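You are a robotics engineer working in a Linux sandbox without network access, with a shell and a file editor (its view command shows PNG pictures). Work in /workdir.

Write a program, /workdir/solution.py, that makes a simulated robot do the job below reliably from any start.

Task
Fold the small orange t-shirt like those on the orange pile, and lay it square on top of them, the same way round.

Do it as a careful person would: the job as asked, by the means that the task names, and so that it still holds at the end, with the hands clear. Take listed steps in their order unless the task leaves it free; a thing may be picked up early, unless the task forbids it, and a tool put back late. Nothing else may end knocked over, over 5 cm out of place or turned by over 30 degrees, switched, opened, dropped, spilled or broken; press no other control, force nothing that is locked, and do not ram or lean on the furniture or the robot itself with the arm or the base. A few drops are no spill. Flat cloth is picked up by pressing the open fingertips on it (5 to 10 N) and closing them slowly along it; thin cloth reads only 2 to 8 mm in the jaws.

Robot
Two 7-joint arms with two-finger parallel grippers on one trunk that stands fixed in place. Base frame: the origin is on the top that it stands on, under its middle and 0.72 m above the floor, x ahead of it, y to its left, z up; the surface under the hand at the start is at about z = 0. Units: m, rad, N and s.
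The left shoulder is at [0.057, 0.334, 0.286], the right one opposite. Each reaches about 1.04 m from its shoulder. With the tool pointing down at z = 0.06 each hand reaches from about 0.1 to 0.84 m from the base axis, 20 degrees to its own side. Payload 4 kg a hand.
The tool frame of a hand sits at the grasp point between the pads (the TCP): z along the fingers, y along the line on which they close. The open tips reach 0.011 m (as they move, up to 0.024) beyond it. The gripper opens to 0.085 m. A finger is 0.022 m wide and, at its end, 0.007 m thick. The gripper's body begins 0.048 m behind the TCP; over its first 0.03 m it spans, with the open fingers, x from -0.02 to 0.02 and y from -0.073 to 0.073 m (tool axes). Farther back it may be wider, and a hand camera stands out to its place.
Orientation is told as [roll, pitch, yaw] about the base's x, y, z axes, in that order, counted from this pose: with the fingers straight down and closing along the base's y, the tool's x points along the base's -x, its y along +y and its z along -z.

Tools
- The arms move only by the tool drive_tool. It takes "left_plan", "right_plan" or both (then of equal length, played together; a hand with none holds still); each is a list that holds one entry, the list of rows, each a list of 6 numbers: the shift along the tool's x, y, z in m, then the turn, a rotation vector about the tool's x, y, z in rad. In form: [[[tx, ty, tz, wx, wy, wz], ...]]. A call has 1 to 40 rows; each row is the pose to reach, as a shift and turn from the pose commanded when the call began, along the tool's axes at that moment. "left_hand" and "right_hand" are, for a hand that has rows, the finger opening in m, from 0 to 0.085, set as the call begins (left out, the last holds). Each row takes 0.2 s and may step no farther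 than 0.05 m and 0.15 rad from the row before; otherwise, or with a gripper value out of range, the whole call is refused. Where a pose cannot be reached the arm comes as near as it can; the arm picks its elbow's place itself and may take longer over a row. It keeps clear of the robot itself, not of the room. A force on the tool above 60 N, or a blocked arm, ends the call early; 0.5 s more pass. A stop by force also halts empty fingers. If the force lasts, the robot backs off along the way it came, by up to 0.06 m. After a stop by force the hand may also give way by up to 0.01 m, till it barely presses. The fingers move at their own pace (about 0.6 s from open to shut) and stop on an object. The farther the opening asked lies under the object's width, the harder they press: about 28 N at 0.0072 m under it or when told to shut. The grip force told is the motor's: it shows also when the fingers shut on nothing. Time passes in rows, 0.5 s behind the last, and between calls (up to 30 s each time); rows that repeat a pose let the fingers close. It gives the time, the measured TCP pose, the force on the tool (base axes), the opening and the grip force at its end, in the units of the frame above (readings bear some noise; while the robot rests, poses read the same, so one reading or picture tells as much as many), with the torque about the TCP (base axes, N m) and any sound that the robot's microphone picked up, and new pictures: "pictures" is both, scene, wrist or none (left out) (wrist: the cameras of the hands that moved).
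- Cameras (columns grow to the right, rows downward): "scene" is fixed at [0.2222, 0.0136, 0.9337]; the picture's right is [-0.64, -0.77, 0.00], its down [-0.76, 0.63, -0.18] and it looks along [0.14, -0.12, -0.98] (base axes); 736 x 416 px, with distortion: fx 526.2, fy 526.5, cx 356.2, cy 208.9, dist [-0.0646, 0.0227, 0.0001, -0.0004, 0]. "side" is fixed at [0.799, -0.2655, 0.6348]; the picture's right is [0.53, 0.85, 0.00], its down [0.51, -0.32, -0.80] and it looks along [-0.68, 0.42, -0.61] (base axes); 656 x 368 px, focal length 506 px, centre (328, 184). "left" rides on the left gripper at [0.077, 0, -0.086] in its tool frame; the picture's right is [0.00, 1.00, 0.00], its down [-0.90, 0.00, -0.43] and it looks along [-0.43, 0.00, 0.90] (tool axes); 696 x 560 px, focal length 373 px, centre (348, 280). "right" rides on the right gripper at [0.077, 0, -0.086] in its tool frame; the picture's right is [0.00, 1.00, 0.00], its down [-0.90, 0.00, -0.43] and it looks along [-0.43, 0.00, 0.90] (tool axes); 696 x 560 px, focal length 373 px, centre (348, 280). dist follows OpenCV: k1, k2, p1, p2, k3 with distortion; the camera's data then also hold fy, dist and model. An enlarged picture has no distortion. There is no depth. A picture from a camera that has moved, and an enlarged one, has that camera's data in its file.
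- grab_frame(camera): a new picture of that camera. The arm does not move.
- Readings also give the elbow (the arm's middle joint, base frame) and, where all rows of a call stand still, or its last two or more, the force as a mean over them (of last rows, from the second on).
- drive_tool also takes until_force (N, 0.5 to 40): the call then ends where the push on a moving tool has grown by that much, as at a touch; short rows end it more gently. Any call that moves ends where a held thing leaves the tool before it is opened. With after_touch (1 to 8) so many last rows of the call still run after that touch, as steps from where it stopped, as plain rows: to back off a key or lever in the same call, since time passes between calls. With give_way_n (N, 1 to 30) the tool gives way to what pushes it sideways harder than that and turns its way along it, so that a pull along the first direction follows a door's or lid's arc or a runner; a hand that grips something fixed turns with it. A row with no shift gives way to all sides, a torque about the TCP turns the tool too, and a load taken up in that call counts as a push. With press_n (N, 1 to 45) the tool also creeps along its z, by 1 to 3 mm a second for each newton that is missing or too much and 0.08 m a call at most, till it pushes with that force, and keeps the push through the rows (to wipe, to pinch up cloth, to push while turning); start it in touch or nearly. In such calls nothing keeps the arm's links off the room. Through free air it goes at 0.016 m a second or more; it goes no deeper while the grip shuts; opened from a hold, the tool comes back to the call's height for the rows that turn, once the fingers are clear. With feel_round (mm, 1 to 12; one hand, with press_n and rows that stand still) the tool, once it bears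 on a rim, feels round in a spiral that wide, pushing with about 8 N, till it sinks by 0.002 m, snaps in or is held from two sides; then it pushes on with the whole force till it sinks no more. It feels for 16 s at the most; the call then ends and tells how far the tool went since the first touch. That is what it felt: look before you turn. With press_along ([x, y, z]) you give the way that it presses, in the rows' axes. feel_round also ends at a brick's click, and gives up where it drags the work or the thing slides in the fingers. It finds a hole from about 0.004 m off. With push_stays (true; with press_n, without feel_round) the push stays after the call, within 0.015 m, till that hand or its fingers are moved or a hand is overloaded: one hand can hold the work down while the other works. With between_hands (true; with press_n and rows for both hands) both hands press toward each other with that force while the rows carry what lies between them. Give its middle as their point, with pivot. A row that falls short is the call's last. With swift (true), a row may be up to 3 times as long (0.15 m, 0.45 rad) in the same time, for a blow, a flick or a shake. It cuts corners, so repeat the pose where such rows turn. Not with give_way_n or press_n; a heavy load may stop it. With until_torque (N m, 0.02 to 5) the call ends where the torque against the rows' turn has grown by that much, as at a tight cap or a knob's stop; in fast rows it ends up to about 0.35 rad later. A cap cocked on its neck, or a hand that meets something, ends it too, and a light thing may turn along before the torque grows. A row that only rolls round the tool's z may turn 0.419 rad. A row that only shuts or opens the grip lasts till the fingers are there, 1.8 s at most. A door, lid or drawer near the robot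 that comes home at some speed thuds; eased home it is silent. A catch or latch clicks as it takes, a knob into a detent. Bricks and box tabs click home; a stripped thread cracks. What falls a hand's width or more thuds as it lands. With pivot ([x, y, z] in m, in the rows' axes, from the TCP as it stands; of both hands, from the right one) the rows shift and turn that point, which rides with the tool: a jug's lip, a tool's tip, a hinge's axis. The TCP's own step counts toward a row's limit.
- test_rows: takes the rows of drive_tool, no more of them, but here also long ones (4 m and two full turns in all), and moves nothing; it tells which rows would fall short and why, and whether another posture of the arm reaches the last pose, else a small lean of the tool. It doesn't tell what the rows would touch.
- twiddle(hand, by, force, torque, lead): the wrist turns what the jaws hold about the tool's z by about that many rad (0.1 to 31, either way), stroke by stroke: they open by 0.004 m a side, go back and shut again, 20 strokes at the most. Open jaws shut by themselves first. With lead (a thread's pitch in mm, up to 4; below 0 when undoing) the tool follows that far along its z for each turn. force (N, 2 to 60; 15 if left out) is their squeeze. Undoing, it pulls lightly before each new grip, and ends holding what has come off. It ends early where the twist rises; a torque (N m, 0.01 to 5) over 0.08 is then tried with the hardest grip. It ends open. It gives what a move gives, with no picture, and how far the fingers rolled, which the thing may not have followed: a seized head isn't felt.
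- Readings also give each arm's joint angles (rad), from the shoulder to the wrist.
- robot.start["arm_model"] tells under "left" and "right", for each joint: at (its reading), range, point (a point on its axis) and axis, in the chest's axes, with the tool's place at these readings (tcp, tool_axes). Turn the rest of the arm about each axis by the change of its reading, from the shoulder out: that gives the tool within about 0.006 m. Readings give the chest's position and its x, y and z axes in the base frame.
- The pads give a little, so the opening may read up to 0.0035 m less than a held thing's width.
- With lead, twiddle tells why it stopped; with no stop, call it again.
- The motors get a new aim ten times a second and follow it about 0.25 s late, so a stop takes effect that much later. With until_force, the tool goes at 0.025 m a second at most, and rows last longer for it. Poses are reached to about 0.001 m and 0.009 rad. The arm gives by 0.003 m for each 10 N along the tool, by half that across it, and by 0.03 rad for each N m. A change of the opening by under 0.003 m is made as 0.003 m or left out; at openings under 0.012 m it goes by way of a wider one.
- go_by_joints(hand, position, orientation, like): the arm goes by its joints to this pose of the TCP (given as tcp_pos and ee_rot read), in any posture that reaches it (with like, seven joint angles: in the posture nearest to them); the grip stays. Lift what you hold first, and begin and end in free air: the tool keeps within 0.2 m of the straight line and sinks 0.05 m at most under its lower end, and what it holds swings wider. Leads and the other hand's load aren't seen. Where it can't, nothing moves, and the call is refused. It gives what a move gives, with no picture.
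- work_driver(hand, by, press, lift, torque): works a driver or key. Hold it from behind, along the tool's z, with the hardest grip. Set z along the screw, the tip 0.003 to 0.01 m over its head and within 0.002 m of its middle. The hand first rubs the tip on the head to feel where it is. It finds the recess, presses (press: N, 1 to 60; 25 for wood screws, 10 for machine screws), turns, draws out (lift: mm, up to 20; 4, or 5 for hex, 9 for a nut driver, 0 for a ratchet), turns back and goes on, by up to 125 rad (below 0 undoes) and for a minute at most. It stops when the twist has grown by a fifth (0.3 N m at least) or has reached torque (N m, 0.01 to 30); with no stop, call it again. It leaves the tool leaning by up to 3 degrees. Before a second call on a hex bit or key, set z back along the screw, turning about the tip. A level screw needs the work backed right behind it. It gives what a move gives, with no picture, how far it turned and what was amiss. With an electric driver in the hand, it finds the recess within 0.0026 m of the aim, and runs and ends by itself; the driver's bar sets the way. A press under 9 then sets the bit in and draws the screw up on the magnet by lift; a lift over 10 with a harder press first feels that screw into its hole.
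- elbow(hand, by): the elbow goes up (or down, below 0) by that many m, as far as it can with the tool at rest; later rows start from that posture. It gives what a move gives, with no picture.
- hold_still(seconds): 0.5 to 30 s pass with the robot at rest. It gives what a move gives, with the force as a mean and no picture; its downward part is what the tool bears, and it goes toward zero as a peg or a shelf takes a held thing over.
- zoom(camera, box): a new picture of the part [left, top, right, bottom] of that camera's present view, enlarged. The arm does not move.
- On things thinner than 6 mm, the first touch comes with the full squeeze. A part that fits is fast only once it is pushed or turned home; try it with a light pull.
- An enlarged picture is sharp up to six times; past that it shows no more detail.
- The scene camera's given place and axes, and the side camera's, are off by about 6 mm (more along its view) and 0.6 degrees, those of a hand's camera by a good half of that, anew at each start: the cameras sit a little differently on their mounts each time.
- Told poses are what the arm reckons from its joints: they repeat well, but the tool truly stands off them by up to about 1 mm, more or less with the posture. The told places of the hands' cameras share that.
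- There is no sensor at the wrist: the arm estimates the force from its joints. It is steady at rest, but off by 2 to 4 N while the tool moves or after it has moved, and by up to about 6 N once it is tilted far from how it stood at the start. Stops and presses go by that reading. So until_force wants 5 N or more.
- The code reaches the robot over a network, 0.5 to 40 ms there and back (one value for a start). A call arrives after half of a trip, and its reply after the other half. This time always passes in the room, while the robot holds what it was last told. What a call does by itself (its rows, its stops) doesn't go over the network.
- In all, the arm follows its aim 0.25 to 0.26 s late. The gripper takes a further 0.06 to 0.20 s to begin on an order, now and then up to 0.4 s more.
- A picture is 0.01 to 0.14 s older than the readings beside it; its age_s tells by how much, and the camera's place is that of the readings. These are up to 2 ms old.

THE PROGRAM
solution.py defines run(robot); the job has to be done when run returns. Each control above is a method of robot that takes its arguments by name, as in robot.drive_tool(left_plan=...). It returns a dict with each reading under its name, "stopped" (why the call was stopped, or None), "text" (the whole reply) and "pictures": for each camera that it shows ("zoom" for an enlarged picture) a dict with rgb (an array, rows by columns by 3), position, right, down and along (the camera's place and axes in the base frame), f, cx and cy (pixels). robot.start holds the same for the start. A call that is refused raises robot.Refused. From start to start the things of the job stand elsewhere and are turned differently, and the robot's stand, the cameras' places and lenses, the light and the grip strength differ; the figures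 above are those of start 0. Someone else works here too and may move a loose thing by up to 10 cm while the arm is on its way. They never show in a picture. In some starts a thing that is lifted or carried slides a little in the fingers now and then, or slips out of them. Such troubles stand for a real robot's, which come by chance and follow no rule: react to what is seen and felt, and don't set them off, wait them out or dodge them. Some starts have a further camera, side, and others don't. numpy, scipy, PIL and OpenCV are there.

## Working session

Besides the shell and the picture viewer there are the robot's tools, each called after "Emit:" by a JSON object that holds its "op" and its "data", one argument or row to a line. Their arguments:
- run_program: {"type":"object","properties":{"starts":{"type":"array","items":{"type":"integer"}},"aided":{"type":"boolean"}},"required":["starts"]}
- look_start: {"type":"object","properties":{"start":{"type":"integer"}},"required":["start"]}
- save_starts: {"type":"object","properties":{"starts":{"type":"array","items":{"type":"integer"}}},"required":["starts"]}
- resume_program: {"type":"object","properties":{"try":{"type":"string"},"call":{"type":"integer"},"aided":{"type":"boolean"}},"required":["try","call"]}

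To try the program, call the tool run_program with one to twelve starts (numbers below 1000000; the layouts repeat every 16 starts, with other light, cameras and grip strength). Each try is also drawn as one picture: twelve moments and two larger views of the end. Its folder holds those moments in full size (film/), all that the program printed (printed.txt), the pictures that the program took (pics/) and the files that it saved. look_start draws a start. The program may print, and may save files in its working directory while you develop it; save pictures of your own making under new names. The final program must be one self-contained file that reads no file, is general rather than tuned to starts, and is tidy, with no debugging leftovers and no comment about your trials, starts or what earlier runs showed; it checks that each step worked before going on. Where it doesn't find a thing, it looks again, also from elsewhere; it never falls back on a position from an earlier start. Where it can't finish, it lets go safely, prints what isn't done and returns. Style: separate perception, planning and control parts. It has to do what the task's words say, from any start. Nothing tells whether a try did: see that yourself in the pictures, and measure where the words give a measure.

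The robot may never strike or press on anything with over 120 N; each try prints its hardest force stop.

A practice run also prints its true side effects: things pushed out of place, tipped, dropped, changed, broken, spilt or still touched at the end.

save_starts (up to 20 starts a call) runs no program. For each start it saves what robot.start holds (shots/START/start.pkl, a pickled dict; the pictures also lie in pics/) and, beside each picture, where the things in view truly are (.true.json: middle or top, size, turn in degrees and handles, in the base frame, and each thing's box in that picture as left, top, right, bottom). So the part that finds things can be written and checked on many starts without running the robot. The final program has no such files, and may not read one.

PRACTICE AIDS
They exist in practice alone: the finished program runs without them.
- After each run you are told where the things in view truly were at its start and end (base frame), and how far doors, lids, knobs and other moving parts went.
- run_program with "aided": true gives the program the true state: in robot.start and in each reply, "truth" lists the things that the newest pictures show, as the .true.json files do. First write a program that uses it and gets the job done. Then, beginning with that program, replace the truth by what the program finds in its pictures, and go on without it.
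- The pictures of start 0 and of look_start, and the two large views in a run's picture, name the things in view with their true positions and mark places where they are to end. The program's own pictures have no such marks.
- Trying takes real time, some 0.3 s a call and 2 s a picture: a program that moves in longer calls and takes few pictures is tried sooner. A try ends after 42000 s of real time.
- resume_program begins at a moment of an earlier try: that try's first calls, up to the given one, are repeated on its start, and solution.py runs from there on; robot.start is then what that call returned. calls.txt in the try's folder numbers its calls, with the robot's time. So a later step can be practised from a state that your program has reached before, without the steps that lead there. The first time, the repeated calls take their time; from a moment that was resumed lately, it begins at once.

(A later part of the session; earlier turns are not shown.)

```bash
cd /workdir/dev; cat s4_plan.py
```

```text
# =========================================================================== planning: laying the shirt out

BODY = np.vstack([RIM[::5], [p for p in disc(0.35, 0.04) + [0, LENGTH / 2] if FLAT.distance(p) < -0.015]])
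# The way down on which hanging cloth stays taut: the way still to go and the height, as shares of its length,
# and the share of the drag still to come.
DESCENT = ((1.0, 1.04, 1.0), (0.83, 0.94, 0.88), (0.65, 0.81, 0.7), (0.42, 0.63, 0.42), (0.13, 0.31, 0.18),
           (0.02, 0.09, 0.06), (0.0, 0.0, 0.0))
SHOULDERS = np.array([[-0.14, 0.052], [0.14, 0.052]])
LET_GO = 0.012       # the fingertips' height over the cloth's bed when they open


class Hold:
    """Where to pinch the shirt, and the room that it takes when laid from there. `ends` and `cover` are given in
    the frame of the lay, whose y runs from the hands to the cloth's tail. `pattern` is that frame on the pattern,
    where that is known; `final` tells that the shirt should come to lie flat on its face; `outward` is the direction
    of the corner that a single hand takes; `seat` is the height at which the spots lie."""

    def __init__(self, kind, spots, span, cover, drop, drag, pattern=None, final=False, outward=None, seat=0.0):
        self.kind, self.spots, self.cover, self.drop, self.drag = kind, np.array(spots), cover, drop, drag
        self.pattern, self.final, self.outward, self.seat = pattern, final, outward, seat
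        self.ends = np.array([[-span / 2, 0], [span / 2, 0]])[:len(spots)]

    @classmethod
    def by_pattern(cls, kind, spots, points, final):
        if left_of(points[1] - points[0]) @ (FLAT.middle - points[0]) < 0:
            spots, points = spots[::-1], points[::-1]
        frame = Frame(points.mean(0), angle_of(points[1] - points[0]))
        cover, span = frame.local(BODY), max(norm(spots[1] - spots[0]), norm(points[1] - points[0]))
        return cls(kind, spots, span, cover, cover[:, 1].max(), 0.05, frame, final)

    @classmethod
    def by_tip(cls, spot, outward, seat=0.0):
        return cls("tip", [spot], 0.0, trapezium(0.1, 0.26, 0.47), 0.5, 0.15, outward=outward, seat=seat)

    @classmethod
    def by_ends(cls, spots):
        span = norm(spots[1] - spots[0])
        drop = np.interp(span, (0.34, 0.46), (0.42, 0.33))
        return cls("ends", spots, span, trapezium(span + 0.06, 0.25, drop - 0.02), drop, 0.12)


def trapezium(near_width, far_width, length):
    return np.array([(across * np.interp(y, (0, length), (near_width, far_width)), y)
                     for across in np.linspace(-0.5, 0.5, 9) for y in np.linspace(-0.03, length, 11)])


def final_hold(collar, face_up):
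    """The hold by the shoulders from which the shirt is laid on its face."""
    return Hold.by_pattern("collar", collar.spots, collar.points * (MIRROR if face_up else 1), True)


def passing_holds(kind, part):
    """Holds from which the shirt is laid either side up, to be taken by its shoulders next."""
    return [Hold.by_pattern(kind, part.spots, part.points * side, False) for side in (1, MIRROR)]


def blind_holds(shape, last_ends, hangs):
    """Holds at corners of a shirt whose lie is not understood, best first. It is hung by one corner and laid, which
    brings another corner to its far end; once both ends are true corners, it is taken by the two. `hangs` tells how
    often in a row it has hung by one corner."""
    tips = [(point - 0.014 * outward, outward, sharp) for point, outward, sharp in shape.tips()]
    held = lambda spot: any(norm(spot - end) < 0.06 for end in last_ends)
    found = []
    for spot, outward, sharp in tips:
        far = norm(spot - (last_ends[0] if hangs else shape.middle))
        found.append((sharp + 0.7 * far - 0.2 * held(spot), [Hold.by_tip(spot, outward)]))
    least_span, least_sharp = (0.43, 0.66) if hangs == 1 else (0.35, 0.62)
    for (a, _, sharp_a), (b, _, sharp_b) in itertools.combinations(tips if hangs else [], 2):
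        if norm(a - b) > least_span and min(sharp_a, sharp_b) > least_sharp:
            found.append((sharp_a + sharp_b + 1.5 * norm(a - b), [Hold.by_ends([a, b]), Hold.by_ends([b, a])]))
    return [holds for _, holds in sorted(found, key=lambda choice: -choice[0])]


def taut_descent(drop, drag):
    """The way down for cloth that hangs this far: (way still to go, height over its bed)."""
    return [(way * drop + pull * drag, height * drop) for way, height, pull in DESCENT]


def carry_routes(hands, spots, ends, tail, descent, middle, lines=None, seat=0.0, bed=0.0, lean=(0.0, 0.0)):
    """Routes that lift cloth by these spots till it hangs free, and lay it down with the hands ending at `ends`
    and the cloth behind them in the direction `tail`. `lines` are a single hand's yaw before and after."""
    order = np.array([1 if hand == "left" else -1 for hand in hands]) * (len(hands) - 1)
    if lines is None:
        lines = [wrap(angle_of(order @ pair) - np.pi / 2) + np.pi / 2 for pair in (spots, ends)]
    spans = norm(spots[0] - spots[-1]), norm(ends[0] - ends[-1])
    start, end, drop = spots.mean(0), ends.mean(0), descent[0][1]
    lifted, hung = start + 0.7 * (middle - start), end + tail * descent[0][0]
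    stations = [(start, seat, 0.0), (start + 0.25 * (middle - start), seat + 0.35 * drop, 0.0), (lifted, seat + drop, 0.0)]
    count = max(2, int(np.ceil(abs(lines[1] - lines[0]) / 0.5)))
    stations += [(lifted + share * (hung - lifted), drop + max(seat, bed) + 0.04, share)
                 for share in np.arange(1, count + 1) / count]
    stations += [(end + tail * way, bed + LET_GO + height, 1.0) for way, height in descent]
    routes = {hand: [] for hand in hands}
    for centre, z, share in stations:
        line, span = np.interp(share, (0, 1), lines), np.interp(share, (0, 1), spans)
        for hand, side in zip(hands, order):
            routes[hand].append(Way(centre + side * span / 2 * heading(line), z, line, lean))
    return routes


def free_origins(table):
    origins = MAP[::10, ::10].reshape(-1, 2)
    return origins[table.room(origins) > 0.015].astype(float)


def cramped(table, points):
    """A rough cost of pinching so near to the table's edge or to other things."""
    return (excess(0.035, table.room(points)) ** 2 + excess(0.055, table.clearance(points)) ** 2) / 0.014 ** 2


def overlap(table, points):
    """A rough cost of cloth coming to lie at these points."""
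    return np.clip(1 - table.room(points) / 0.03, 0, 2.5) ** 2


def shoulder_cost(planner, spots, joints):
    """What it would cost to lift the shirt by these spots, with the hands either way round."""
    plans = [planner.plan({hand: route[:3] for hand, route in carry_routes(
        hands, spots, spots, np.zeros(2), taut_descent(0.38, 0.0), spots.mean(0)).items()}, joints)
        for hands in itertools.permutations(HANDS)]
    return sum(0.4 * plan.cost if plan else 5.0 for plan in plans) + 10 * (not any(plans))


def lay_candidates(hold, middle, planner, joints, sites):
    """Places on the table for the shirt, with the routes that lay it there. A final lay goes to one of the sites."""
    table, far = planner.table, hold.cover[hold.cover[:, 1] > 0.8 * hold.drop]
    if hold.final:
        places = [(site.frame.angle + hold.pattern.angle, site.frame.place([hold.pattern.origin]), site.cost) for site in sites]
    else:
        places = [(angle, free_origins(table), 0.0) for angle in np.arange(24) * np.pi / 12]
    found = []
    for angle, origins, cost in places:
        turn = Frame((0, 0), angle)
        placed = lambda points: origins + turn.place(points)[:, None]
        ends, hung = placed(hold.ends), placed(hold.ends + [0, hold.drop + hold.drag])
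        cost = cost + 0.02 * overlap(table, placed(far + [0, hold.drag])).sum(0)
        cost += (cramped(table, ends) + 0.5 * excess(0.12, table.room(ends))).sum(0)
        if not hold.final:
            cost += 0.1 * overlap(table, placed(hold.cover)).sum(0)
        if hold.pattern is None:
            reach = np.minimum(*[planner.strain(hand, placed(far[::3])) for hand in HANDS])
            cost += np.minimum(6, reach + 0.3 * cramped(table, placed(far[::3]))).mean(0)
        elif not hold.final:
            shoulders = placed(hold.pattern.local(SHOULDERS))
            cost += (cramped(table, shoulders).sum(0) + 0.3 * overlap(table, placed(hold.pattern.local(COLLAR_RIM[::8]))).sum(0)
                     + sum(np.minimum(5, planner.pair_strain(*pair)) for pair in (shoulders, shoulders[::-1])))
        for hands in itertools.permutations(HANDS, len(hold.spots)):
            if len(hands) == 1:
                total = cost + sum(weight * planner.strain(hands[0], points[0])
                                   for weight, points in ((1, hold.spots), (1, ends), (0.5, hung)))
                lines = [(angle_of(hold.outward), angle_of(hold.outward) + wrap(angle + spin - angle_of(hold.outward)))
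                         for spin in (np.pi / 2, np.pi)]
            else:
                left, right = hands.index("left"), hands.index("right")
                total = cost + sum(weight * planner.pair_strain(points[left], points[right])
                                   for weight, points in ((1, hold.spots), (1, ends), (0.5, hung)))
                lines = [None]
            i, sequel = np.argmin(total), None
            if hold.pattern is not None and not hold.final:
                sequel = partial(shoulder_cost, planner, shoulders[:, i], joints)
            found += [Candidate(total[i] + (0.1 * abs(line[1] - line[0]) if line else 0),
                                carry_routes(hands, hold.spots, ends[:, i], turn.axes[1],
                                             taut_descent(hold.drop, hold.drag), middle, line, hold.seat), sequel)
                      for line in lines]
    return found


# =========================================================================== planning: folding

SLEEVE, SIDE_HEM = np.array([0.237, 0.103]), np.array([HALF_WIDTH - 0.008, LENGTH - 0.016])
ACROSS = np.array([[-0.074, 0.0], [0.074, 0.0]])
# How much farther than the spot where the fingers open the pinched cloth comes to lie.
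SIDE_CREEP, END_CREEP, LAY_CREEP = 0.028, 0.034, 0.012


Site = namedtuple("Site", "cost frame")


class Folder:
    """Plans the folds that give the shirt the size of those on the pile, and the move onto it."""
    FLIP = SINGLE = False
    ONE_HAND = 9.0       # what it costs to move the packet by one hand

    def __init__(self, planner, pile, joints):
        self.planner, self.pile, self.joints = planner, pile, joints
        self.crease, self.length = pile.box.width / 2 + 0.002, pile.box.length + 0.005

    def fold(self, spots, landings, bed):
        """Takes edges up at these spots and over to where they are to land."""
        routes = []
        for spot, landing in zip(spots, landings):
            half, yaw = (spot - landing) / 2, angle_of(spot - landing) + np.pi / 2
            routes.append([Way(spot, 0.0, yaw)] + [
                Way(landing + half * (1 + np.cos(t)), (bed + LET_GO) * min(1, t) + 0.78 * norm(half) * np.sin(t), yaw,
                    step=0.035) for t in np.arange(1, 9) * np.pi / 8])
        return self.planner.best([Candidate(0.1 * sum(map(self.planner.strain, hands, spots)), dict(zip(hands, routes)))
                                  for hands in itertools.permutations(HANDS)], self.joints)

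    def side(self, frame, points, creases):
        """Folds the side with these points in, along a line that passes them this far from the shirt's middle."""
        landings = points.copy()
        landings[:, 0] = np.sign(points[:, 0]) * (2 * creases - np.abs(points[:, 0]) + SIDE_CREEP)
        return self.fold(frame.place(points), frame.place(landings), 0.003)

    def side_of(self, shape, frame, side, first_crease=None):
        """Folds a side in by its sleeve and its hem corner; the second one at an even distance from the first."""
        points = np.array([sleeve_end(shape, frame, side) - [0.011 * side, 0],
                           frame.local(corner_spot(shape, frame, SIDE_HEM * [side, 1])[0])])
        off = 0.0 if first_crease is None else np.polyval(first_crease, points[:, 1]) - self.crease
        return self.side(frame, points, self.crease - np.clip(off, -0.01, 0.01))

    def chest(self, frame, points):
        """Folds the strip's upper half down over the lower one, so that it lies face up."""
        if self.FLIP:
            return self.fold(frame.place(points), frame.place(points * [1, 0] + [0, 0.045 + END_CREEP]), 0.008)
        return self.fold(frame.place(points), frame.place(points * [1, -1] + [0, 2 * self.length - END_CREEP]), 0.008)

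    def transfer(self, frame, length, points):
        """Takes the packet by these points at its fold and lays it on the pile; by one hand if two cannot."""
        box = self.pile.box
        ends = box.frame.place(points + [0, (box.length - length) / 2 - LAY_CREEP])
        tail, lean = -box.frame.axes[1], (0, 0)
        if self.FLIP:
            ends = box.frame.place(points * MIRROR + [0, (box.length - length) / 2 + LAY_CREEP])
            tail, lean = -tail, 0.1 * frame.axes[1]
        routes = partial(carry_routes, tail=tail, descent=taut_descent(length - (0.035 if self.FLIP else 0.015), 0.06),
                         middle=frame.place([0, length / 2]), bed=self.pile.top + 0.011, lean=lean)
        spots, turn = frame.place(points), wrap(box.frame.angle - frame.angle)
        candidates = [Candidate(0.0, routes(hands, spots, ends)) for hands in itertools.permutations(HANDS)] * (not self.SINGLE)
        candidates += [Candidate(self.ONE_HAND, routes([hand], spots.mean(0)[None], ends.mean(0)[None],
                                                       lines=(frame.angle, frame.angle + turn)))
                       for hand in HANDS if not self.FLIP]
        plan = self.planner.best(candidates, self.joints)
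        if plan and self.FLIP:
            plan.bite = 0.046
        return plan

    def cost(self, frame):
        """What the folds and the move to the pile would cost the arms, for a shirt lying flat in this frame."""
        packet = Frame(frame.place([0, 2 * self.length]), frame.angle + np.pi)
        steps = [partial(self.side, frame, np.array([SLEEVE, SIDE_HEM]) * side, self.crease) for side in (1, MIRROR)]
        if self.FLIP:
            steps += [partial(self.chest, frame, ACROSS + [0, LENGTH - 0.008]), partial(self.transfer, frame, self.length, ACROSS + [0, 0.033])]
        else:
            steps += [partial(self.chest, frame, ACROSS + [0, 0.024]),
                      partial(self.transfer, packet, self.length, ACROSS + [0, self.length - 0.008])]
        cost = 0.0
        for step in steps:
            plan = step()
            if plan is None:
                return np.inf
            cost += plan.cost
        return cost

    def sites(self):
        """The best places at which to lay the shirt flat for folding."""
        table, strain, origins = self.planner.table, self.planner.pair_strain, free_origins(self.planner.table)
        pairs = (np.array([SLEEVE, SIDE_HEM]), np.array([SLEEVE, SIDE_HEM]) * MIRROR, ACROSS + [0, 0.024],
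                 ACROSS + [0, 2 * self.length - 0.024 - END_CREEP])
        weights, rough = np.where(np.abs(BODY[:, 0]) > HALF_WIDTH + 0.02, 0.05, 0.12), []
        for angle in np.arange(24) * np.pi / 12:
            placed = lambda points: origins + Frame((0, 0), angle).place(points)[:, None]
            room = weights @ overlap(table, placed(BODY)) + 0.5 * cramped(table, placed(np.vstack(pairs))).sum(0)
            cost = room + 0.4 * sum(np.minimum(strain(a, b), strain(b, a)) for a, b in map(placed, pairs)) + 2 * np.cos(angle) ** 2
            for _ in range(4):
                i = np.argmin(cost)
                rough.append((cost[i], room[i], Frame(origins[i], angle)))
                cost = np.where(norm(origins - origins[i]) < 0.04, np.inf, cost)
        found = []
        for cost, room, frame in sorted(rough, key=lambda place: place[0])[:60]:
            if len(found) > 11 or (len(found) > 3 and cost > min(site.cost for site in found) + 3):
                break
            found += [site for site in [Site(room + self.cost(frame), frame)] if np.isfinite(site.cost)]
        return found
```

```bash
cd /workdir/dev; cat s5_act.py
```

```text
# =========================================================================== control

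class Hands:
    """Moves the arms, takes the pictures and feels whether cloth is held."""

    def __init__(self, robot, planner):
        self.robot, self.planner, self.reading = robot, planner, robot.start
        self.at = {hand: self.measured(hand) for hand in HANDS}

    def measured(self, hand):
        axes = Rotation.from_euler("xyz", self.reading[hand + "_ee_rot"]).as_matrix() @ TOOL_DOWN
        return Way.of_tool(np.array(self.reading[hand + "_tcp_pos"]), axes)

    @property
    def joints(self):
        return {hand: np.array(self.reading[hand + "_joint angles"]) for hand in HANDS}

    def holds(self, hands):
        return all(0.001 < self.reading[hand + "_width"] < 0.025 for hand in hands)

    def view(self, camera):
        balls = self.planner.balls(self.joints, {hand: self.reading[hand + "_width"] for hand in HANDS})
        return View(self.reading["pictures"][camera], *balls)

    def play(self, rows, opening=None, **options):
        """Plays rows for one or both hands, and tells how many of them were reached."""
        count = len(next(iter(rows.values())))
        for first in range(0, count, 40):
            call = dict(options)
            for hand, ways in rows.items():
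                tcp, axes = tool_poses([self.at[hand]] + ways[first:first + 40])
                turns = Rotation.from_matrix(axes[0].T @ axes[1:]).as_rotvec()
                call[hand + "_plan"] = [np.hstack([(tcp[1:] - tcp[0]) @ axes[0], turns]).tolist()]
                if opening is not None:
                    call[hand + "_hand"] = opening
            self.reading = self.robot.drive_tool(**call)
            now = {hand: self.measured(hand) for hand in rows}
            misses = np.max([[norm(way.tip - now[hand].tip) + 0.15 * abs(wrap(way.yaw - now[hand].yaw))
                              + 0.15 * norm(way.lean - now[hand].lean) for way in ways[first:first + 40]]
                             for hand, ways in rows.items()], 0)
            arrived = not self.reading["stopped"] and misses[-1] < 0.022
            reached = first + (len(misses) - 1 if arrived else int(np.argmin(misses)))
            for hand, ways in rows.items():
                goal = ways[reached]
                self.at[hand] = goal if arrived else now[hand].but(yaw=goal.yaw + wrap(now[hand].yaw - goal.yaw))
            if not arrived:
                return reached
        return count

    def drive(self, routes, opening=None, **options):
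        rows = in_rows({hand: [self.at[hand]] + list(route) for hand, route in routes.items()})
        return self.play(rows, opening, **options) == len(next(iter(rows.values())))

    def jump(self, hand, way, posture):
        """Goes by the joints; where that is refused, by way of the pose at the side."""
        if np.abs(posture - self.joints[hand]).max() < 0.02:
            return
        for stops in ([(way, posture)], [self.planner.parked(hand, self.joints), (way, posture)]):
            try:
                for stop, like in stops:
                    (tcp,), (axes,) = tool_poses([stop])
                    self.reading = self.robot.go_by_joints(
                        hand=hand, position=tcp.tolist(), like=like.tolist(),
                        orientation=Rotation.from_matrix(axes @ TOOL_DOWN).as_euler("xyz").tolist())
                    self.at[hand] = self.measured(hand)
                    if self.reading["stopped"] or norm(self.at[hand].tip - stop.tip) > 0.01:
                        raise Setback(f"the {hand} arm was stopped on its way")
                    self.at[hand] = stop
                return
            except self.robot.Refused:
                continue
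        raise Setback(f"the {hand} arm found no way")

    def travel(self, goals):
        for move in self.planner.sequence(goals, self.joints):
            self.jump(*move)

    def look(self, wanted, height, not_from=()):
        """Looks at points of the table with the camera of one hand; gives that hand and its view."""
        hand, goals = self.planner.viewpoint(wanted, height, self.joints, not_from)
        self.travel(goals)
        self.drive({hand: [self.at[hand]]}, OPEN, pictures="wrist")
        return hand, self.view(hand)

    def look_beside(self, hand):
        """A second view from a little to the side, with the camera turned as before."""
        here, arm = self.at[hand], self.planner.arms[hand]
        ways = [here.but(xy=here.tip[:2] + side * 0.13 * left_of(heading(here.yaw))) for side in (-1, 1)]
        cost = lambda way: arm.follow(self.joints[hand][None], in_rows({hand: [here, way]})[hand])[1][0]
        self.drive({hand: [min(ways, key=lambda way: cost(way) + self.planner.strain(hand, way.tip[:2]))]})
        self.drive({hand: [self.at[hand]]}, pictures="wrist")
        return self.view(hand)

    def hover(self, plan):
        """Brings the hands over the spots that they are to pinch; gives their views."""
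        self.travel({hand: (plan.approach[hand], plan.postures[hand]) if hand in plan.approach
                     else self.planner.parked(hand, self.joints) for hand in HANDS})
        for hand, way in plan.over.items():
            self.at[hand] = self.at[hand].but(yaw=way.yaw + wrap(self.at[hand].yaw - way.yaw))
        if not self.drive({hand: [way] for hand, way in plan.over.items()}, plan.bite, pictures="wrist"):
            raise Setback("the hands did not get over the cloth")
        return {hand: self.view(hand) for hand in plan.over}

    def pinch(self, spots, bite):
        """Presses the open fingertips on the cloth and closes them along it."""
        depth = {hand: way.tip[2] + 0.001 + 0.009 * np.sin(norm(way.lean)) for hand, way in spots.items()}
        pressed = lambda hand: spots[hand].but(z=depth[hand] - fingertip_drop(bite), step=0.012)
        if not self.drive({hand: [way.but(z=way.tip[2] + 0.05), way.but(z=way.tip[2] + 0.02), pressed(hand)]
                           for hand, way in spots.items()}):
            raise Setback("the fingers did not get down to the cloth")
        for _ in range(4):
            light = [hand for hand in spots if self.reading[hand + "_wrist_force"][2] < 3.0]
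            if light:
                depth.update({hand: depth[hand] - 0.002 for hand in light})
                self.drive({hand: [pressed(hand)] for hand in light})
        self.drive({hand: [way.but(z=depth[hand])] * 2 for hand, way in spots.items()}, 0.0)
        if not self.holds(spots):
            raise Setback("the pinch caught no cloth")

    def carry(self, routes, shake):
        """Follows the routes with the cloth, and feels for it where it hangs and at the end. After a slip or a stop
        high up, it is brought back down the same way."""
        rows = in_rows({hand: [self.at[hand]] + route for hand, route in routes.items()})
        heights = np.array([way.tip[2] for way in next(iter(rows.values()))])
        hung = np.flatnonzero(heights > heights.max() - 1e-6)[-1] + 1
        done = 0
        for stop in [hung, len(heights)] if heights.max() > 0.22 else [len(heights)]:
            done += self.play({hand: ways[done:stop] for hand, ways in rows.items()})
            if shake and done == hung:
                self.shake({hand: unit(ways[-1].tip - ways[hung - 1].tip) for hand, ways in rows.items()})
            if done < stop or not self.holds(routes):
                trouble = "the arms did not get through" if self.holds(routes) else "the cloth slipped from the fingers"
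                if done > 1 and heights[done - 1] > heights[-1] + 0.06:
                    self.drive({hand: ways[done - 1::-1] for hand, ways in rows.items()})
                raise Setback(trouble)

    def shake(self, directions):
        """Jerks the hanging cloth back and up, so that it unrolls."""
        self.play({hand: [self.at[hand].but(xy=self.at[hand].tip[:2] + 0.09 * out * direction[:2],
                                            z=self.at[hand].tip[2] + 0.07 * out) for out in (1, 1, 0, 0, 1, 1, 0, 0, 0)]
                   for hand, direction in directions.items()}, swift=True)

    def let_go(self, hands):
        """Opens the fingers a little and lifts them clear, from wherever they are."""
        for _ in range(3):
            if self.drive({hand: [self.at[hand]] * 2 + [self.at[hand].but(z=max(self.at[hand].tip[2], HOVER))]
                           for hand in hands}, BITE):
                return

    def carry_out(self, plan):
        try:
            self.pinch(plan.pinch, plan.bite)
            self.carry(plan.carry, plan.shake)
        except (Setback, self.robot.Refused):
            self.let_go(plan.pinch)
            raise
        if not self.drive({hand: [self.at[hand]] * 2 + ways for hand, ways in plan.retreat.items()}, BITE):
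            self.let_go(plan.pinch)


LAY_OUT, FOLD_SIDE, FOLD_CHEST, TRANSFER = "lay it out", "fold a side in", "fold the chest down", "lay it on the pile"


class Job:
    """Looks, picks the next step from what is seen, and has the hands take it."""
    STEPS = 40
    SHAKE = False
    SEARCH = [(0.35, 0.0), (0.35, 0.4), (0.35, -0.4), (0.6, 0.2), (0.6, -0.2), (0.12, 0.18), (0.12, -0.18),
              (0.1, 0.6), (0.1, -0.6)]

    def __init__(self, robot):
        self.table = TableTop()
        self.planner = Planner(robot.start, self.table)
        self.hands = Hands(robot, self.planner)
        self.pile = None
        self.sites = []              # the places at which the shirt can be folded
        self.angle = None            # how the shirt is turned, from the first fold on
        self.expected = None         # points that the shirt is expected to cover
        self.last_ends = []          # where the hands last let go
        self.holds = []              # the kinds of hold by which it has been laid out
        self.refused = 0             # how often it lay flat, but not well enough to be folded
        self.on_pile = []            # spots at which to take it off the pile, if it lies there badly
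        self.doubted = False         # whether the last step was given up on a closer look
        self.leads = []
        for camera in sorted(robot.start["pictures"], key=lambda name: (name in HANDS, name == "scene")):
            labels = from_above([self.hands.view(camera)], 0.02)
            self.table.update(labels)
            self.leads += [patch for patch in patches_on(labels) if norm(patch.shape.middle) < 0.85]

    # ----------------------------------------------------------------------- looking

    def spots_to_search(self, liking):
        spots = []
        for spot in [patch.shape.middle for patch in sorted(self.leads, key=liking)] + list(np.array(self.SEARCH)):
            if all(norm(spot - other) > 0.1 for other in spots):
                spots.append(spot)
        return spots

    def measure_pile(self, spot):
        hand, view = self.hands.look(spot + disc(0.17, 0.04), 0.3)
        return Pile([view, self.hands.look_beside(hand)], spot)

    def find_pile(self):
        spots = self.spots_to_search(lambda patch: (patch.print_at is None, -patch.shape.area))
        spots = ([self.pile.box.middle] if self.pile else []) + spots
        for _ in range(len(spots) + 3):
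            if not spots:
                break
            try:
                pile = self.measure_pile(spots.pop(0))
            except Setback:
                continue
            if pile.top < 0.018:         # a single shirt
                continue
            if pile.seen.whole and pile.box:
                if self.pile and norm(pile.box.middle - self.pile.box.middle) > 0.03:
                    self.sites = []
                self.pile = pile
                return
            spots.insert(0 if not pile.seen.whole else len(spots), pile.seen.shape.middle)
        raise Setback("the pile was not found")

    def survey(self, wanted):
        """The shirt as seen from above, with more looks while a part of it is out of sight; or None."""
        views, patch = [], None
        while len(views) < 3 and (not views or (patch and not patch.whole)):
            height = np.clip(0.9 * np.ptp(wanted, axis=0).max(), 0.32, 0.46)
            views.insert(0, self.hands.look(wanted, height, [view.position for view in views])[1])
            if np.mean(views[0].labels_at(self.pile.box.inside[None], self.pile.top) == TABLE) > 0.05:
                self.find_pile()
            labels = from_above(views, pile=self.pile)
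            patch = next((patch for patch in patches_on(labels) if patch.shape.area > 0.012), None)
            if patch and not patch.whole:
                wanted = (patch.cut[::4, None] + disc(0.06, 0.04)).reshape(-1, 2)
                if len(views) == 1:
                    wanted = np.vstack([wanted[::3], evenly(patch.shape.outline, 0.02)])
        self.table.update(labels, patch)
        return patch

    def find_shirt(self):
        spots = [spot for spot in self.spots_to_search(lambda patch: -patch.shape.area)
                 if self.pile.box.beyond(spot) > 0.02]
        for wanted in [self.expected] * (self.expected is not None) + [spot + disc(0.26, 0.05) for spot in spots]:
            patch = self.survey(wanted)
            if patch:
                self.expected = patch.shape.middle + disc(0.26, 0.05)
                return patch
        self.on_pile = [self.pile.box.middle]
        raise Setback("the shirt was not found on the table")

    def still_there(self, plan, patch, views):
        """Whether the hovering hands see the cloth where the survey saw it."""
        steps = np.arange(-0.06, 0.06, 0.003)
        for hand, view in views.items():
            points = plan.pinch[hand].tip[:2] + np.stack(np.meshgrid(steps, steps), -1)
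            labels, inside = view.labels_at(points, 0.004), patch.shape.distance(points)
            missing, extra = (labels == TABLE) & (inside < -0.012), (labels == CLOTH) & (inside > 0.016)
            if np.mean(missing | (extra & (self.pile.box.beyond(points) > 0.03))) > 0.06:
                return False
        return True

    def lies_on_pile(self):
        """Whether the shirt lies square on the pile, with its print over the one below."""
        box, after = self.pile.box, self.measure_pile(self.pile.box.middle)
        shift = box.frame.local(after.print_at) - box.frame.local(self.pile.print_at)
        overhang = box.beyond(after.seen.shape.outline).max()
        print(f"on the pile: print {1000 * norm(shift):.0f} mm from the one below, overhang {1000 * overhang:.0f} mm")
        return np.abs(shift).max() < 0.025 and overhang < 0.03

    # ----------------------------------------------------------------------- deciding

    @property
    def folder(self):
        return Folder(self.planner, self.pile, self.hands.joints)

    def next_fold(self, patch):
        """The step that follows the folds made so far, or no plan if the shirt does not lie as they should leave it."""
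        shape, folder = patch.shape, self.folder
        box = folded_box(patch) or Box(shape, self.angle)
        if box.filled > 0.8 and abs(box.width - 2 * folder.crease) < 0.025 and box.sticks_out < 0.025:
            if abs(box.length - LENGTH) < 0.04 and patch.print_at is None:
                self.angle = box.frame.angle
                return FOLD_CHEST, folder.chest(box.frame, end_spots(shape, box, not folder.FLIP))
            if abs(box.length - folder.length) < 0.025 and (patch.print_at is None) == folder.FLIP:
                self.find_pile()
                return TRANSFER, self.folder.transfer(box.frame, box.length, end_spots(shape, box, folder.FLIP, 0.018 if folder.FLIP else 0.008))
        for side in (1, -1):
            frame, crease = half_folded(shape, self.angle, side, folder.crease) or (None, None)
            if frame and patch.print_at is None:
                self.angle = frame.angle
                return FOLD_SIDE, folder.side_of(shape, frame, -side, crease)
        return None, None

    def first_fold(self, patch, parts):
        """The fold of one side if the shirt lies flat on its face where it can be folded, else None.
        Each time that it is laid out anew for a small fault, a little more is let pass."""
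        frame, misfit = body_frame(patch.shape, parts)
        if misfit > 0.025 or patch.print_at is not None:
            return None
        lenience, folder = min(self.refused, 3), self.folder
        reach = min(abs(sleeve_end(patch.shape, frame, side)[0]) for side in (-1, 1))
        plans = [folder.side_of(patch.shape, frame, side) for side in (1, -1)]
        if misfit > 0.011 + 0.004 * lenience or reach < 0.195 - 0.008 * lenience or not all(plans) \
                or folder.cost(frame) > min([site.cost for site in self.sites], default=0) + 10 + 6 * lenience:
            self.refused += 1
            return None
        self.angle, self.refused = frame.angle, 0
        return max(plans, key=lambda plan: plan.cost)

    def in_a_row(self, kind):
        return len(list(itertools.takewhile(kind.__eq__, reversed(self.holds))))

    def lay_plan(self, choices, middle):
        """The plan for the first of these choices of holds that the arms can carry out."""
        for holds in choices:
            if holds[0].final and not self.sites:
                self.sites = self.folder.sites()
            plan = self.planner.best([candidate for hold in holds for candidate in lay_candidates(
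                hold, middle, self.planner, self.hands.joints, self.sites)], self.hands.joints)
            if plan:
                self.holds.append(holds[0].kind)
                plan.shake = self.SHAKE and holds[0].kind == "ends"
                return plan
        raise Setback("no hold on the shirt is within reach")

    def next_lay(self, patch, collar, hem):
        """The best way to lift the shirt and lay it out again."""
        known = []
        if collar.score > np.interp(patch.shape.area, (0.05, 0.09), (0.75, 0.45)):
            score = collar.score + 0.5 - 0.3 * self.in_a_row("collar")
            known += [(score, [final_hold(collar, patch.print_at is not None)]), (score - 0.01, passing_holds("collar", collar))]
        if hem.score > np.interp(patch.shape.area, (0.05, 0.09), (0.75, 0.55)):
            known.append((hem.score - 0.25 * self.in_a_row("hem"), passing_holds("hem", hem)))
        known = [holds for score, holds in sorted(known, key=lambda choice: -choice[0]) if score > 0.45]
        if all(kind in ("collar", "hem") for kind in ([None] * 6 + self.holds)[-6:]):
            known = []
        return self.lay_plan(known + blind_holds(patch.shape, self.last_ends, self.in_a_row("tip"))[:6], patch.shape.middle)

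    def next_step(self, patch):
        name, plan = (None, None) if self.angle is None else self.next_fold(patch)
        if plan:
            return name, plan
        if self.angle is not None:
            self.angle, self.holds = None, []
        parts = find_collar(patch.shape), find_hem(patch.shape)
        plan = self.first_fold(patch, parts)
        return (FOLD_SIDE, plan) if plan else (LAY_OUT, self.next_lay(patch, *parts))

    # ----------------------------------------------------------------------- doing

    def carry_out(self, name, plan):
        """Takes the planned step, and notes where the shirt should lie after it."""
        self.hands.carry_out(plan)
        self.last_ends = [way.tip[:2] for way in plan.release.values()]
        start, end = (np.mean([way.tip[:2] for way in ways.values()], 0) for ways in (plan.pinch, plan.release))
        if name == LAY_OUT:
            hung = np.mean([route[-len(DESCENT)].tip[:2] for route in plan.carry.values()], 0)
            self.expected = end + 0.36 * (hung - end) + disc(0.28, 0.05)
        elif name == FOLD_CHEST:
            self.expected = end + 0.17 * (start - end) + disc(0.17, 0.04)

    def take_off_pile(self):
        print("take it off the pile")
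        spot, self.angle, self.holds = self.on_pile.pop(0), None, []
        plan = self.lay_plan([[Hold.by_tip(spot, axis, self.pile.top + 0.006)] for axis in self.pile.box.frame.axes],
                             self.pile.box.middle)
        self.hands.hover(plan)
        self.carry_out(LAY_OUT, plan)
        self.on_pile = []

    def step(self):
        """Takes one step; tells whether the job is done."""
        if self.pile is None:
            self.find_pile()
        if self.on_pile:
            self.take_off_pile()
            return False
        patch = self.find_shirt()
        name, plan = self.next_step(patch)
        print(name)
        views = self.hands.hover(plan)
        self.doubted = not self.doubted and not self.still_there(plan, patch, views)
        if self.doubted:
            raise Setback("the shirt has been moved")
        self.carry_out(name, plan)
        if name != TRANSFER:
            return False
        self.on_pile = [0.75 * end + 0.25 * self.pile.box.middle for end in self.last_ends] + [self.pile.box.middle]
        return self.lies_on_pile()

    def run(self):
        for _ in range(self.STEPS):
            try:
                if self.step():
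                    return True
            except (Setback, self.hands.robot.Refused) as trouble:
                print("setback:", trouble)
        return False


def run(robot):
    job = Job(robot)
    if not job.run():
        print("not done: the shirt does not lie folded on the pile")
```

```bash
cd /workdir/dev; cat sim.py; cat fakerun.py; cat lib.py; cat show.py; cat op.py; cat data.py; cat ed.py; ls ../shots | tr '\n' ' '
```

```text
"""dry run with a rough cloth (projective dynamics, no self-collision) and flat-shaded pictures"""
from lib import *
import scipy.sparse as sp, scipy.sparse.linalg as sl, os
from scipy.spatial import Delaunay
class Cloth:
    def __init__(s,c,rng):
        P=np.vstack([PATTERN,[p for p in evenly(PATTERN,0.024) if norm(PATTERN-p).min()>0.012],[p for p in (disc(.36,.024)+[0,.21]) if FLAT.distance(p)<-0.012]])
        T=Delaunay(P).simplices; T=T[FLAT.distance(P[T].mean(1))<-0.002]; s.P,s.T=P,T
        E={}
        for t in T:
            for k in range(3): E.setdefault(tuple(sorted((t[k],t[(k+1)%3]))),[]).append(t[(k+2)%3])
        e=np.array(list(E)); n=len(P); s.l=norm(P[e[:,0]]-P[e[:,1]])
        s.D=sp.csr_matrix((np.tile([1.,-1],len(e)),(np.repeat(np.arange(len(e)),2),e.ravel())),(len(e),n)); s.Dt=s.D.T.tocsr()
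        B=[]
        for (a,b),o in E.items():
            if len(o)==2:
                i=[a,b]+o; w=np.linalg.svd(np.vstack([P[i].T,np.ones(4)]))[2][-1]; r=np.zeros(n); r[i]=w; B.append(r)
        B=sp.csr_matrix(np.array(B)); s.k=60.; s.A=(sp.eye(n)+s.k*s.Dt@s.D+0.8*B.T@B).tocsc()
        s.pins={}; s.fac(); s.order=np.zeros(n); s.t=0; s.bed=lambda x:0*x[:,0]
        q=Frame((0,0),rng.uniform(0,6.3)).place(P-[0,.21]); s.x=np.c_[q[:,0]*.3+.03*np.sin(q[:,1]*25)+c[0],.04*np.sin(q[:,0]*30)+c[1],q[:,1]+.3]; s.v=0*s.x
        for _ in range(250): s.step({})
        s.x[:,:2]+=c-s.x[:,:2].mean(0)
    def fac(s):
        w=np.zeros(len(s.P))
        for i,_ in s.pins.values(): w[i]=300
        s.w=w; s.lu=sl.splu((s.A+sp.diags(w)).tocsc())
    def step(s,tips,dt=0.02):
        y=s.x+s.v*dt*0.8-[0,0,9.8*dt*dt]; x=s.x+s.v*dt*0.5; goal=0*x; bed=s.bed(s.x); f=getattr(s,'f',0*x)
        for h,(i,off) in s.pins.items(): goal[i]=tips[h][0]+off@tips[h][1].T
        for _ in range(6):
            d=s.D@x; d*=(s.l/np.maximum(norm(d),1e-6))[:,None]
            x=s.lu.solve(y+f+s.k*(s.Dt@d)+s.w[:,None]*goal)
            f[:,2]=np.maximum(0,f[:,2]+1.5*(bed-x[:,2])); f[:,:2]+=1.5*(s.x-x)[:,:2]; f[:,:2]*=np.minimum(1,0.7*f[:,2]/(norm(f[:,:2])+1e-9))[:,None]
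        s.f=f; s.v=(x-s.x)/dt; s.x=x; s.t+=dt; up=x[:,2]>bed+0.02; s.order[up]=s.t
class Refused(Exception): pass
class Sim:
    Refused=Refused
    def __init__(s,n,seed=0):
        s.start=start(n); T=truth(n); s.T=T; s.rng=np.random.default_rng(n+100*seed); s.pl=Planner(s.start,None); s.arms=s.pl.arms
        s.q={h:np.array(s.start[h+'_joint angles']) for h in HANDS}; s.w=dict.fromkeys(HANDS,0.085); s.t=0; s.n=n; s.warn=[]
        s.cmd={h:tuple(x[0] for x in s.arms[h].forward(s.q[h][None])[:2]) for h in HANDS}
        g=lambda k:[t for t in T if k in t['name']]
        s.cloth=Cloth(np.array(g('small')[0]['centre'][:2]),s.rng)
        lay=n%16; s.tab=Frame({2:(-.05,.1),6:(-.05,.05),14:(-.05,.05),8:(0,.1),9:(-.1,0),15:(-.15,.15)}.get(lay,(0,0)),0)
        if lay==5: s.tab=Frame(np.array([0.449,-0.40])-Frame((0,0),-2.356).place([.265,.4]),-2.356)
        s.piles=[]
        for t in sorted(g('folded'),key=lambda t:t['centre'][2]):
            a=np.radians(t['yaw']); a=a if left_of(heading(a))@s.tab.axes[0]>0 else a+np.pi
            s.piles.append(Frame(Frame(t['centre'][:2],a).place([0,-.1145]),a))
        s.cloth.bed=lambda x:0.042*np.clip(1-(np.abs(s.piles[-1].local(x[:,:2])-[0,.1145])-[.1,.12]).max(1)/.02,0,1)
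        s.things=[(Frame(s.tab.place([.435,-.4]),s.tab.angle),(.095,.125),.04,(150,145,130)),(Frame(s.tab.place([.265,.4]),s.tab.angle),(.021,.067),.03,(190,140,72))]
        if os.environ.get('FLAT'):
            c=s.cloth; P=c.P-[0,.21]; n_=heading(s.rng.uniform(0,6.3)); P=P-2*np.maximum(0,P@n_-0.08)[:,None]*n_
            c.x=at_height(Frame((.3,-.08) if lay==5 else (.33+s.tab.origin[0]*.6,-.05+s.tab.origin[1]),s.rng.uniform(0,6.3)).place(.8*(P-P.mean(0))*[s.rng.choice([-1,1]),1]),0.); c.v*=0
        s.start['pictures']={c:s.render(p) for c,p in s.start['pictures'].items()}
    def render(s,p):
        p={k:v for k,v in p.items() if k not in('dist','fy')}; H,W=p['rgb'].shape[:2]; im=np.zeros((H,W,3),'u1'); im[:]=(130,110,55)
        def poly(P,col):
            u,v=proj(p,P)
            if u.min()>-9000 and np.abs([u,v]).max()<2e4: cv2.fillPoly(im,[np.round(np.c_[u,v]*4).astype('i4')],col,shift=2)
        for x in np.arange(-.1,.57,.068):
            for y in np.arange(-.53,.64,.118): poly(at_height(s.tab.place([[x,y],[x+.068,y],[x+.068,y+.118],[x,y+.118]]),0),(135,160,155))
        for f,(a,b),z,col in s.things: poly(at_height(f.place([[-a,-b],[a,-b],[a,b],[-a,b]]),z),col)
        K=[([[0,0],[sx*.032,0],[0,sy*.042]],(250,245,230) if sx*sy>0 else (90,120,140)) for sx in(1,-1) for sy in(1,-1)]
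        half=HALF_PATTERN[:4]+[(.0945,.022),(.0945,.229)]
        for f,z in zip(s.piles,(.02,.042)):
            poly(at_height(f.place(half+[(-x,y) for x,y in half[::-1]]),z),(225,120,55))
            for k,col in K: poly(at_height(f.place(k+PRINT_AT),z),col)
        c=s.cloth; X=c.x.copy(); X[:,2]=np.maximum(X[:,2],c.bed(X))+0.004+0.015*(c.bed(X)>.03)
        for t in c.T[np.argsort(c.order[c.T].mean(1)+100*excess((c.x[:,2]-c.bed(X))[c.T].mean(1),0.02))]:
            m=c.P[t].mean(0)-PRINT_AT; col=(225,120,55); cr=lambda A:left_of((A[1]-A[0])[:2])@(A[2]-A[0])[:2]
            if abs(m[0])/.036+abs(m[1])/.046<1 and cr(X[t])*cr(c.P[t])<0: col=(250,245,230) if m[0]*m[1]>0 else (90,120,140)
            poly(X[t],col)
        return {**p,'rgb':im}
    def cam(s,h):
        p,R=s.cmd[h]; A=EYE_AXES/norm(EYE_AXES)[:,None]@R.T
        return s.render(dict(rgb=np.zeros((560,696,3)),position=p+R@EYE,right=A[0],down=A[1],along=A[2],f=373,cx=348,cy=280))
    def reply(s,pics=()):
        r={'stopped':None,'time_s':s.t,'text':'','pictures':{h:s.cam(h) for h in pics}}
        for h in HANDS:
            p,R=s.cmd[h]; r[h+'_tcp_pos']=p.tolist(); r[h+'_ee_rot']=Rotation.from_matrix(R@TOOL_DOWN).as_euler('xyz').tolist(); r[h+'_joint angles']=s.q[h].tolist()
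            r[h+'_width']=0.004 if h in s.cloth.pins else s.w[h]; r[h+'_wrist_force']=[0,0,8.]
        return r
    def tips(s): return {h:(p+R[:,2]*TIP,R) for h,(p,R) in s.cmd.items()}
    def check(s):
        g=least_gap(*s.arms['left'].body(s.q['left']),*s.arms['right'].body(s.q['right']))
        if g<0: s.warn.append(f'collide {g:.3f}')
    def drive_tool(s,**k):
        P={h:np.array(k[h+'_plan'][0]) for h in HANDS if h+'_plan' in k}; c0=dict(s.cmd); c=s.cloth
        for h in P:
            w=k.get(h+'_hand',s.w[h]); tip,R=s.tips()[h]
            if w>0.01 and h in c.pins: del c.pins[h]; c.fac()
            if w==0 and s.w[h]>0:
                d=norm(c.x[:,:2]-tip[:2]); i=[]
                for j in np.argsort(d):
                    if d[j]<0.022 and not(i and s.single) and all(norm(c.P[j]-c.P[o])>0.035 for o in i): i.append(j)
                if i: c.pins[h]=(np.array(i),np.c_[c.x[i,:2]-tip[:2],np.zeros(len(i))]@R); c.fac()
            s.w[h]=w; X=np.vstack([np.zeros(6),P[h]]); Rr=Rotation.from_rotvec(X[:,3:])
            assert len(P[h])<=40 and norm(np.diff(X[:,:3],axis=0)).max()<=(0.15 if k.get('swift') else 0.05) and (Rr[:-1].inv()*Rr[1:]).magnitude().max()<=0.15,'row too long'
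        for i in range(len(next(iter(P.values())))):
            bad=False; t0=s.tips()
            for h in P:
                p=c0[h][0]+c0[h][1]@P[h][i,:3]; R=c0[h][1]@Rotation.from_rotvec(P[h][i,3:]).as_matrix()
                q,m=s.arms[h].solve(s.q[h][None],p,R,5); s.q[h]=q[0]; s.cmd[h]=(p,R)
                if m[0]>0.005: s.warn.append(f'short {h} {p.round(2)}'); bad=True; s.cmd[h]=tuple(x[0] for x in s.arms[h].forward(q)[:2])
            s.check(); s.t+=0.2; t1=s.tips()
            if c.pins or np.abs(c.v).max()>0.02:
                for a in np.arange(1,11)/10: c.step({h:(t0[h][0]+a*(t1[h][0]-t0[h][0]),t1[h][1]) for h in HANDS})
            if bad: break
        s.t+=0.5; return s.reply(P if k.get('pictures') else ())
    def go_by_joints(s,hand,position,orientation,like):
        s.cmd[hand]=(np.array(position),Rotation.from_euler('xyz',orientation).as_matrix()@TOOL_DOWN); q0=s.q[hand]; s.t+=1+3*np.abs(like-q0).max()
        for a in np.linspace(0,1,12): s.q[hand]=q0+a*(like-q0); s.check()
        return s.reply()
if __name__=='__main__':
    import io,contextlib,traceback
    for n in map(int,sys.argv[2:]):
        t=time.time(); r=Sim(n); job=Job(r); job.STEPS=int(sys.argv[1]); job.SHAKE=n%2; Folder.FLIP=bool(os.environ.get("FLIP")); ims=[]; ns=job.next_step
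        def spy(patch):
            t1=time.time(); name,plan=ns(patch); pickle.dump(patch.shape.outline,open(f'/tmp/o_{n}_{len(ims)}.pkl','wb')); r.single=name=='lay it out'; im=np.repeat((job.table.to_rim>0)[...,None]*np.uint8(160),3,2); px=lambda p:((np.asarray(p)[...,:2]-MAP_CORNER)/CELL)[...,::-1].astype('i4')
            cv2.fillPoly(im,[px(patch.shape.outline)],(0,120,255)); cv2.polylines(im,[px(job.pile.box.rim())],True,(0,0,255),2)
            if patch.print_at is not None: cv2.circle(im,tuple(px(patch.print_at).tolist()),9,(255,255,255),-1)
            for h,rt in {h:[plan.pinch[h]]+plan.carry[h] for h in plan.pinch}.items():
                col=(0,255,0) if h=='left' else (255,0,0); cv2.polylines(im,[px([w.tip for w in rt])],False,col,3); cv2.circle(im,tuple(px(rt[0].tip).tolist()),7,col,-1)
            im=cv2.resize(np.ascontiguousarray(im[::-1,::-1][130:530,170:720]),None,fx=.36,fy=.36,interpolation=cv2.INTER_AREA)
            cv2.putText(im,f'{n} {name[-10:]} {plan.cost:.1f} {time.time()-t1:.0f}s',(2,140),0,.4,(0,255,255),1); ims.append(im); return name,plan
        job.next_step=spy; out=io.StringIO()
        with contextlib.redirect_stdout(out):
            try: ok=job.run()
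            except Exception: ok='EXC '+traceback.format_exc()[-700:]
        L=out.getvalue().splitlines()
        print(n,ok,f'sim {r.t:.0f} cpu {time.time()-t:.0f}',' '.join(l if l.startswith(('setback','on the')) else l.split()[-1] for l in L),job.holds,r.warn[:3],flush=True)
        if ims: grid(ims,job.STEPS,f'/tmp/sim_{n}.png')
import sys,os; sys.path.insert(0,'/workdir/dev')
import sim
n=int(sys.argv[1]); os.makedirs(f'/tmp/fr{n}',exist_ok=True); os.chdir(f'/tmp/fr{n}')
if os.path.exists('log.pkl'): os.remove('log.pkl')
G={}; exec(compile(open('/workdir/solution.py').read(),'solution','exec'),G)
r=sim.Sim(n); r.single=True
ns=G['Job'].next_step
def spy(self,patch):
    name,plan=ns(self,patch); r.single=name=='lay it out'; return name,plan
G['Job'].next_step=spy
G['CAP']=int(sys.argv[2]); G['AGAIN']=1e4; G['run'](r); print(n,r.t,r.warn[:4])
import sys; sys.path.insert(0,'/workdir/dev')
from viz import *
from rl import load
import time, json
for _f in ('s1_geo','s2_see','s3_arm','s4_plan','s5_act'):
    exec(compile(open(f'/workdir/dev/{_f}.py').read(),_f,'exec'))
def start(n): return pickle.load(open(f'/workdir/shots/{n}/start.pkl','rb'))
def truth(n):
    T={}
    for f in glob.glob(f'/workdir/shots/{n}/pics/*.true.json'):
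        for t in json.load(open(f))['things']: T[(t['name'],tuple(t['centre']))]=t
    return list(T.values())
PAL=np.array([[0,0,0],[128,128,128],[200,170,60],[0,120,255],[255,255,255]],np.uint8)
def labim(view): return (0.5*PAL[view.labels]+0.5*view.picture['rgb'][...,::-1]).astype('u1')
"""show.py out dirs...: one row a run, one tile a step (outline on a rectified picture, with the plan)"""
from lib import *
def unpic(p): return {**p,'rgb':cv2.imdecode(p['jpg'],1)[...,::-1]}
def steps(d):
    L=load(d); out=[]; pics=[]
    for e in L:
        if e['kind']=='call':
            for c,p in e['pics'].items():
                if c in HANDS: pics.append(p)
            if out and 'name' in out[-1]: out[-1].setdefault('calls',[]).append(e)
        if e['kind']=='seen': out.append({**e,'pics':pics[-3:]})
        if e['kind']=='plan': out[-1].update(e)
        if e['kind']=='setback' and out: out[-1]['setback']=e['text']
    return out,L
def tile(s,label,res=0.0028,size=(0.64,0.64),plan=True):
    o=s['outline']; c=(o.min(0)+o.max(0))/2
    best=min(s['pics'][::-1],key=lambda p:-np.mean([(u>0)&(u<696)&(v>0)&(v<560) for u,v in [proj(p,at_height(o,0))]])-0.3*(p is s['pics'][-1])*0+0.02*(s['pics'][::-1].index(p) if False else [id(q) for q in s['pics'][::-1]].index(id(p))))
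    im=top(unpic(best),s.get('truth') if plan else None,c,size,res,label=label); H,W=im.shape[:2]
    px=lambda p:np.stack([W/2-(np.asarray(p)[...,1]-c[1])/res,H/2-(np.asarray(p)[...,0]-c[0])/res],-1).astype('i4')
    if plan:
        cv2.polylines(im,[px(o)],True,(255,255,0),1)
        for h,rt in s.get('routes',{}).items():
            col=(0,255,0) if h=='left' else (255,0,255); cv2.polylines(im,[px(rt[:,:2])],False,col,1); cv2.circle(im,tuple(px(rt[0,:2]).tolist()),4,col,-1)
    return im
if __name__=='__main__':
    rows=[]
    for d in sys.argv[1:]:
        S,L=steps(d); n=d.split('start')[-1][-6:]
        rows.append([tile(s,f"{n}.{k} {s.get('short',s.get('name','')).replace('fold ','').replace('the ','').replace('lay it ','')[:8]}{' !' if 'setback' in s else ''}") for k,s in enumerate(S)])
    C=min(8,max(map(len,rows))); ims=[]
    for r in rows: ims+=r+[r[0]*0]*(-len(r)%C)
    grid(ims,C,'/workdir/m.png')
"""op.py dir step [cams]: the pictures and readings of one step"""
from show import *
d,k=sys.argv[1],int(sys.argv[2]); cams=sys.argv[3].split(',') if len(sys.argv)>3 else None
S,L=steps(d); s=S[k]; ims=[]
for e in s['calls']:
    r=e['r']; 
    if '-q' not in sys.argv: print(e['n'],e['name'][:5],round(r['time_s'],1),r['stopped'] or '',*[f"{h[0]} {np.round(r[h+'_tcp_pos'],3)} w{r[h+'_width']*1000:.1f} F{r[h+'_wrist_force'][2]:.0f}" for h in HANDS])
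    for c,p in e['pics'].items():
        if cams and c not in cams: continue
        im=cv2.imdecode(p['jpg'],1); im=cv2.resize(im,None,fx=400/im.shape[1],fy=400/im.shape[1],interpolation=cv2.INTER_AREA); cv2.putText(im,f"{e['n']} {c}",(3,15),0,.5,(0,255,255),1); ims.append(im)
grid(ims[:20],4,'/workdir/m.png')
from show import *
from types import SimpleNamespace as NS
def states(pats):
    out=[]
    for pat in pats:
        for d in sorted(glob.glob(f'/workdir/runs/{pat}'),key=lambda d:(d.split('_')[0],int(d.split('start')[-1]))):
            try: S,L=steps(d)
            except FileNotFoundError: continue
            for k,s in enumerate(S):
                T=[t for t in s['truth'] or [] if 'small' in t['name']]
                s.update(id=f"{d.split('start')[-1]}.{k}",run=d,k=k,P=np.array(T[0]['own_corners']+[T[0]['neck']]) if T else None,open=T[0].get('lies_open') if T else None)
                s['patch']=NS(shape=Shape(s['outline']),print_at=s['print_at']); out.append(s)
    return out
def sub(f,*pairs):
    s=open(f).read()
    for a,b in zip(pairs[::2],pairs[1::2]):
        assert s.count(a)==1,(f,a,s.count(a)); s=s.replace(a,b)
    open(f,'w').write(s)
def swap(f,a,b,new):
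    s=open(f).read(); i=s.index(a); j=s.index(b,i+1) if b else len(s); open(f,'w').write(s[:i]+new+s[j:])
0 1 10 1000 1005 11 12 123461 13 14 15 16 17 2 20015 21 3 31 37 4 47 5 53 6 7 777777 8 9 
```

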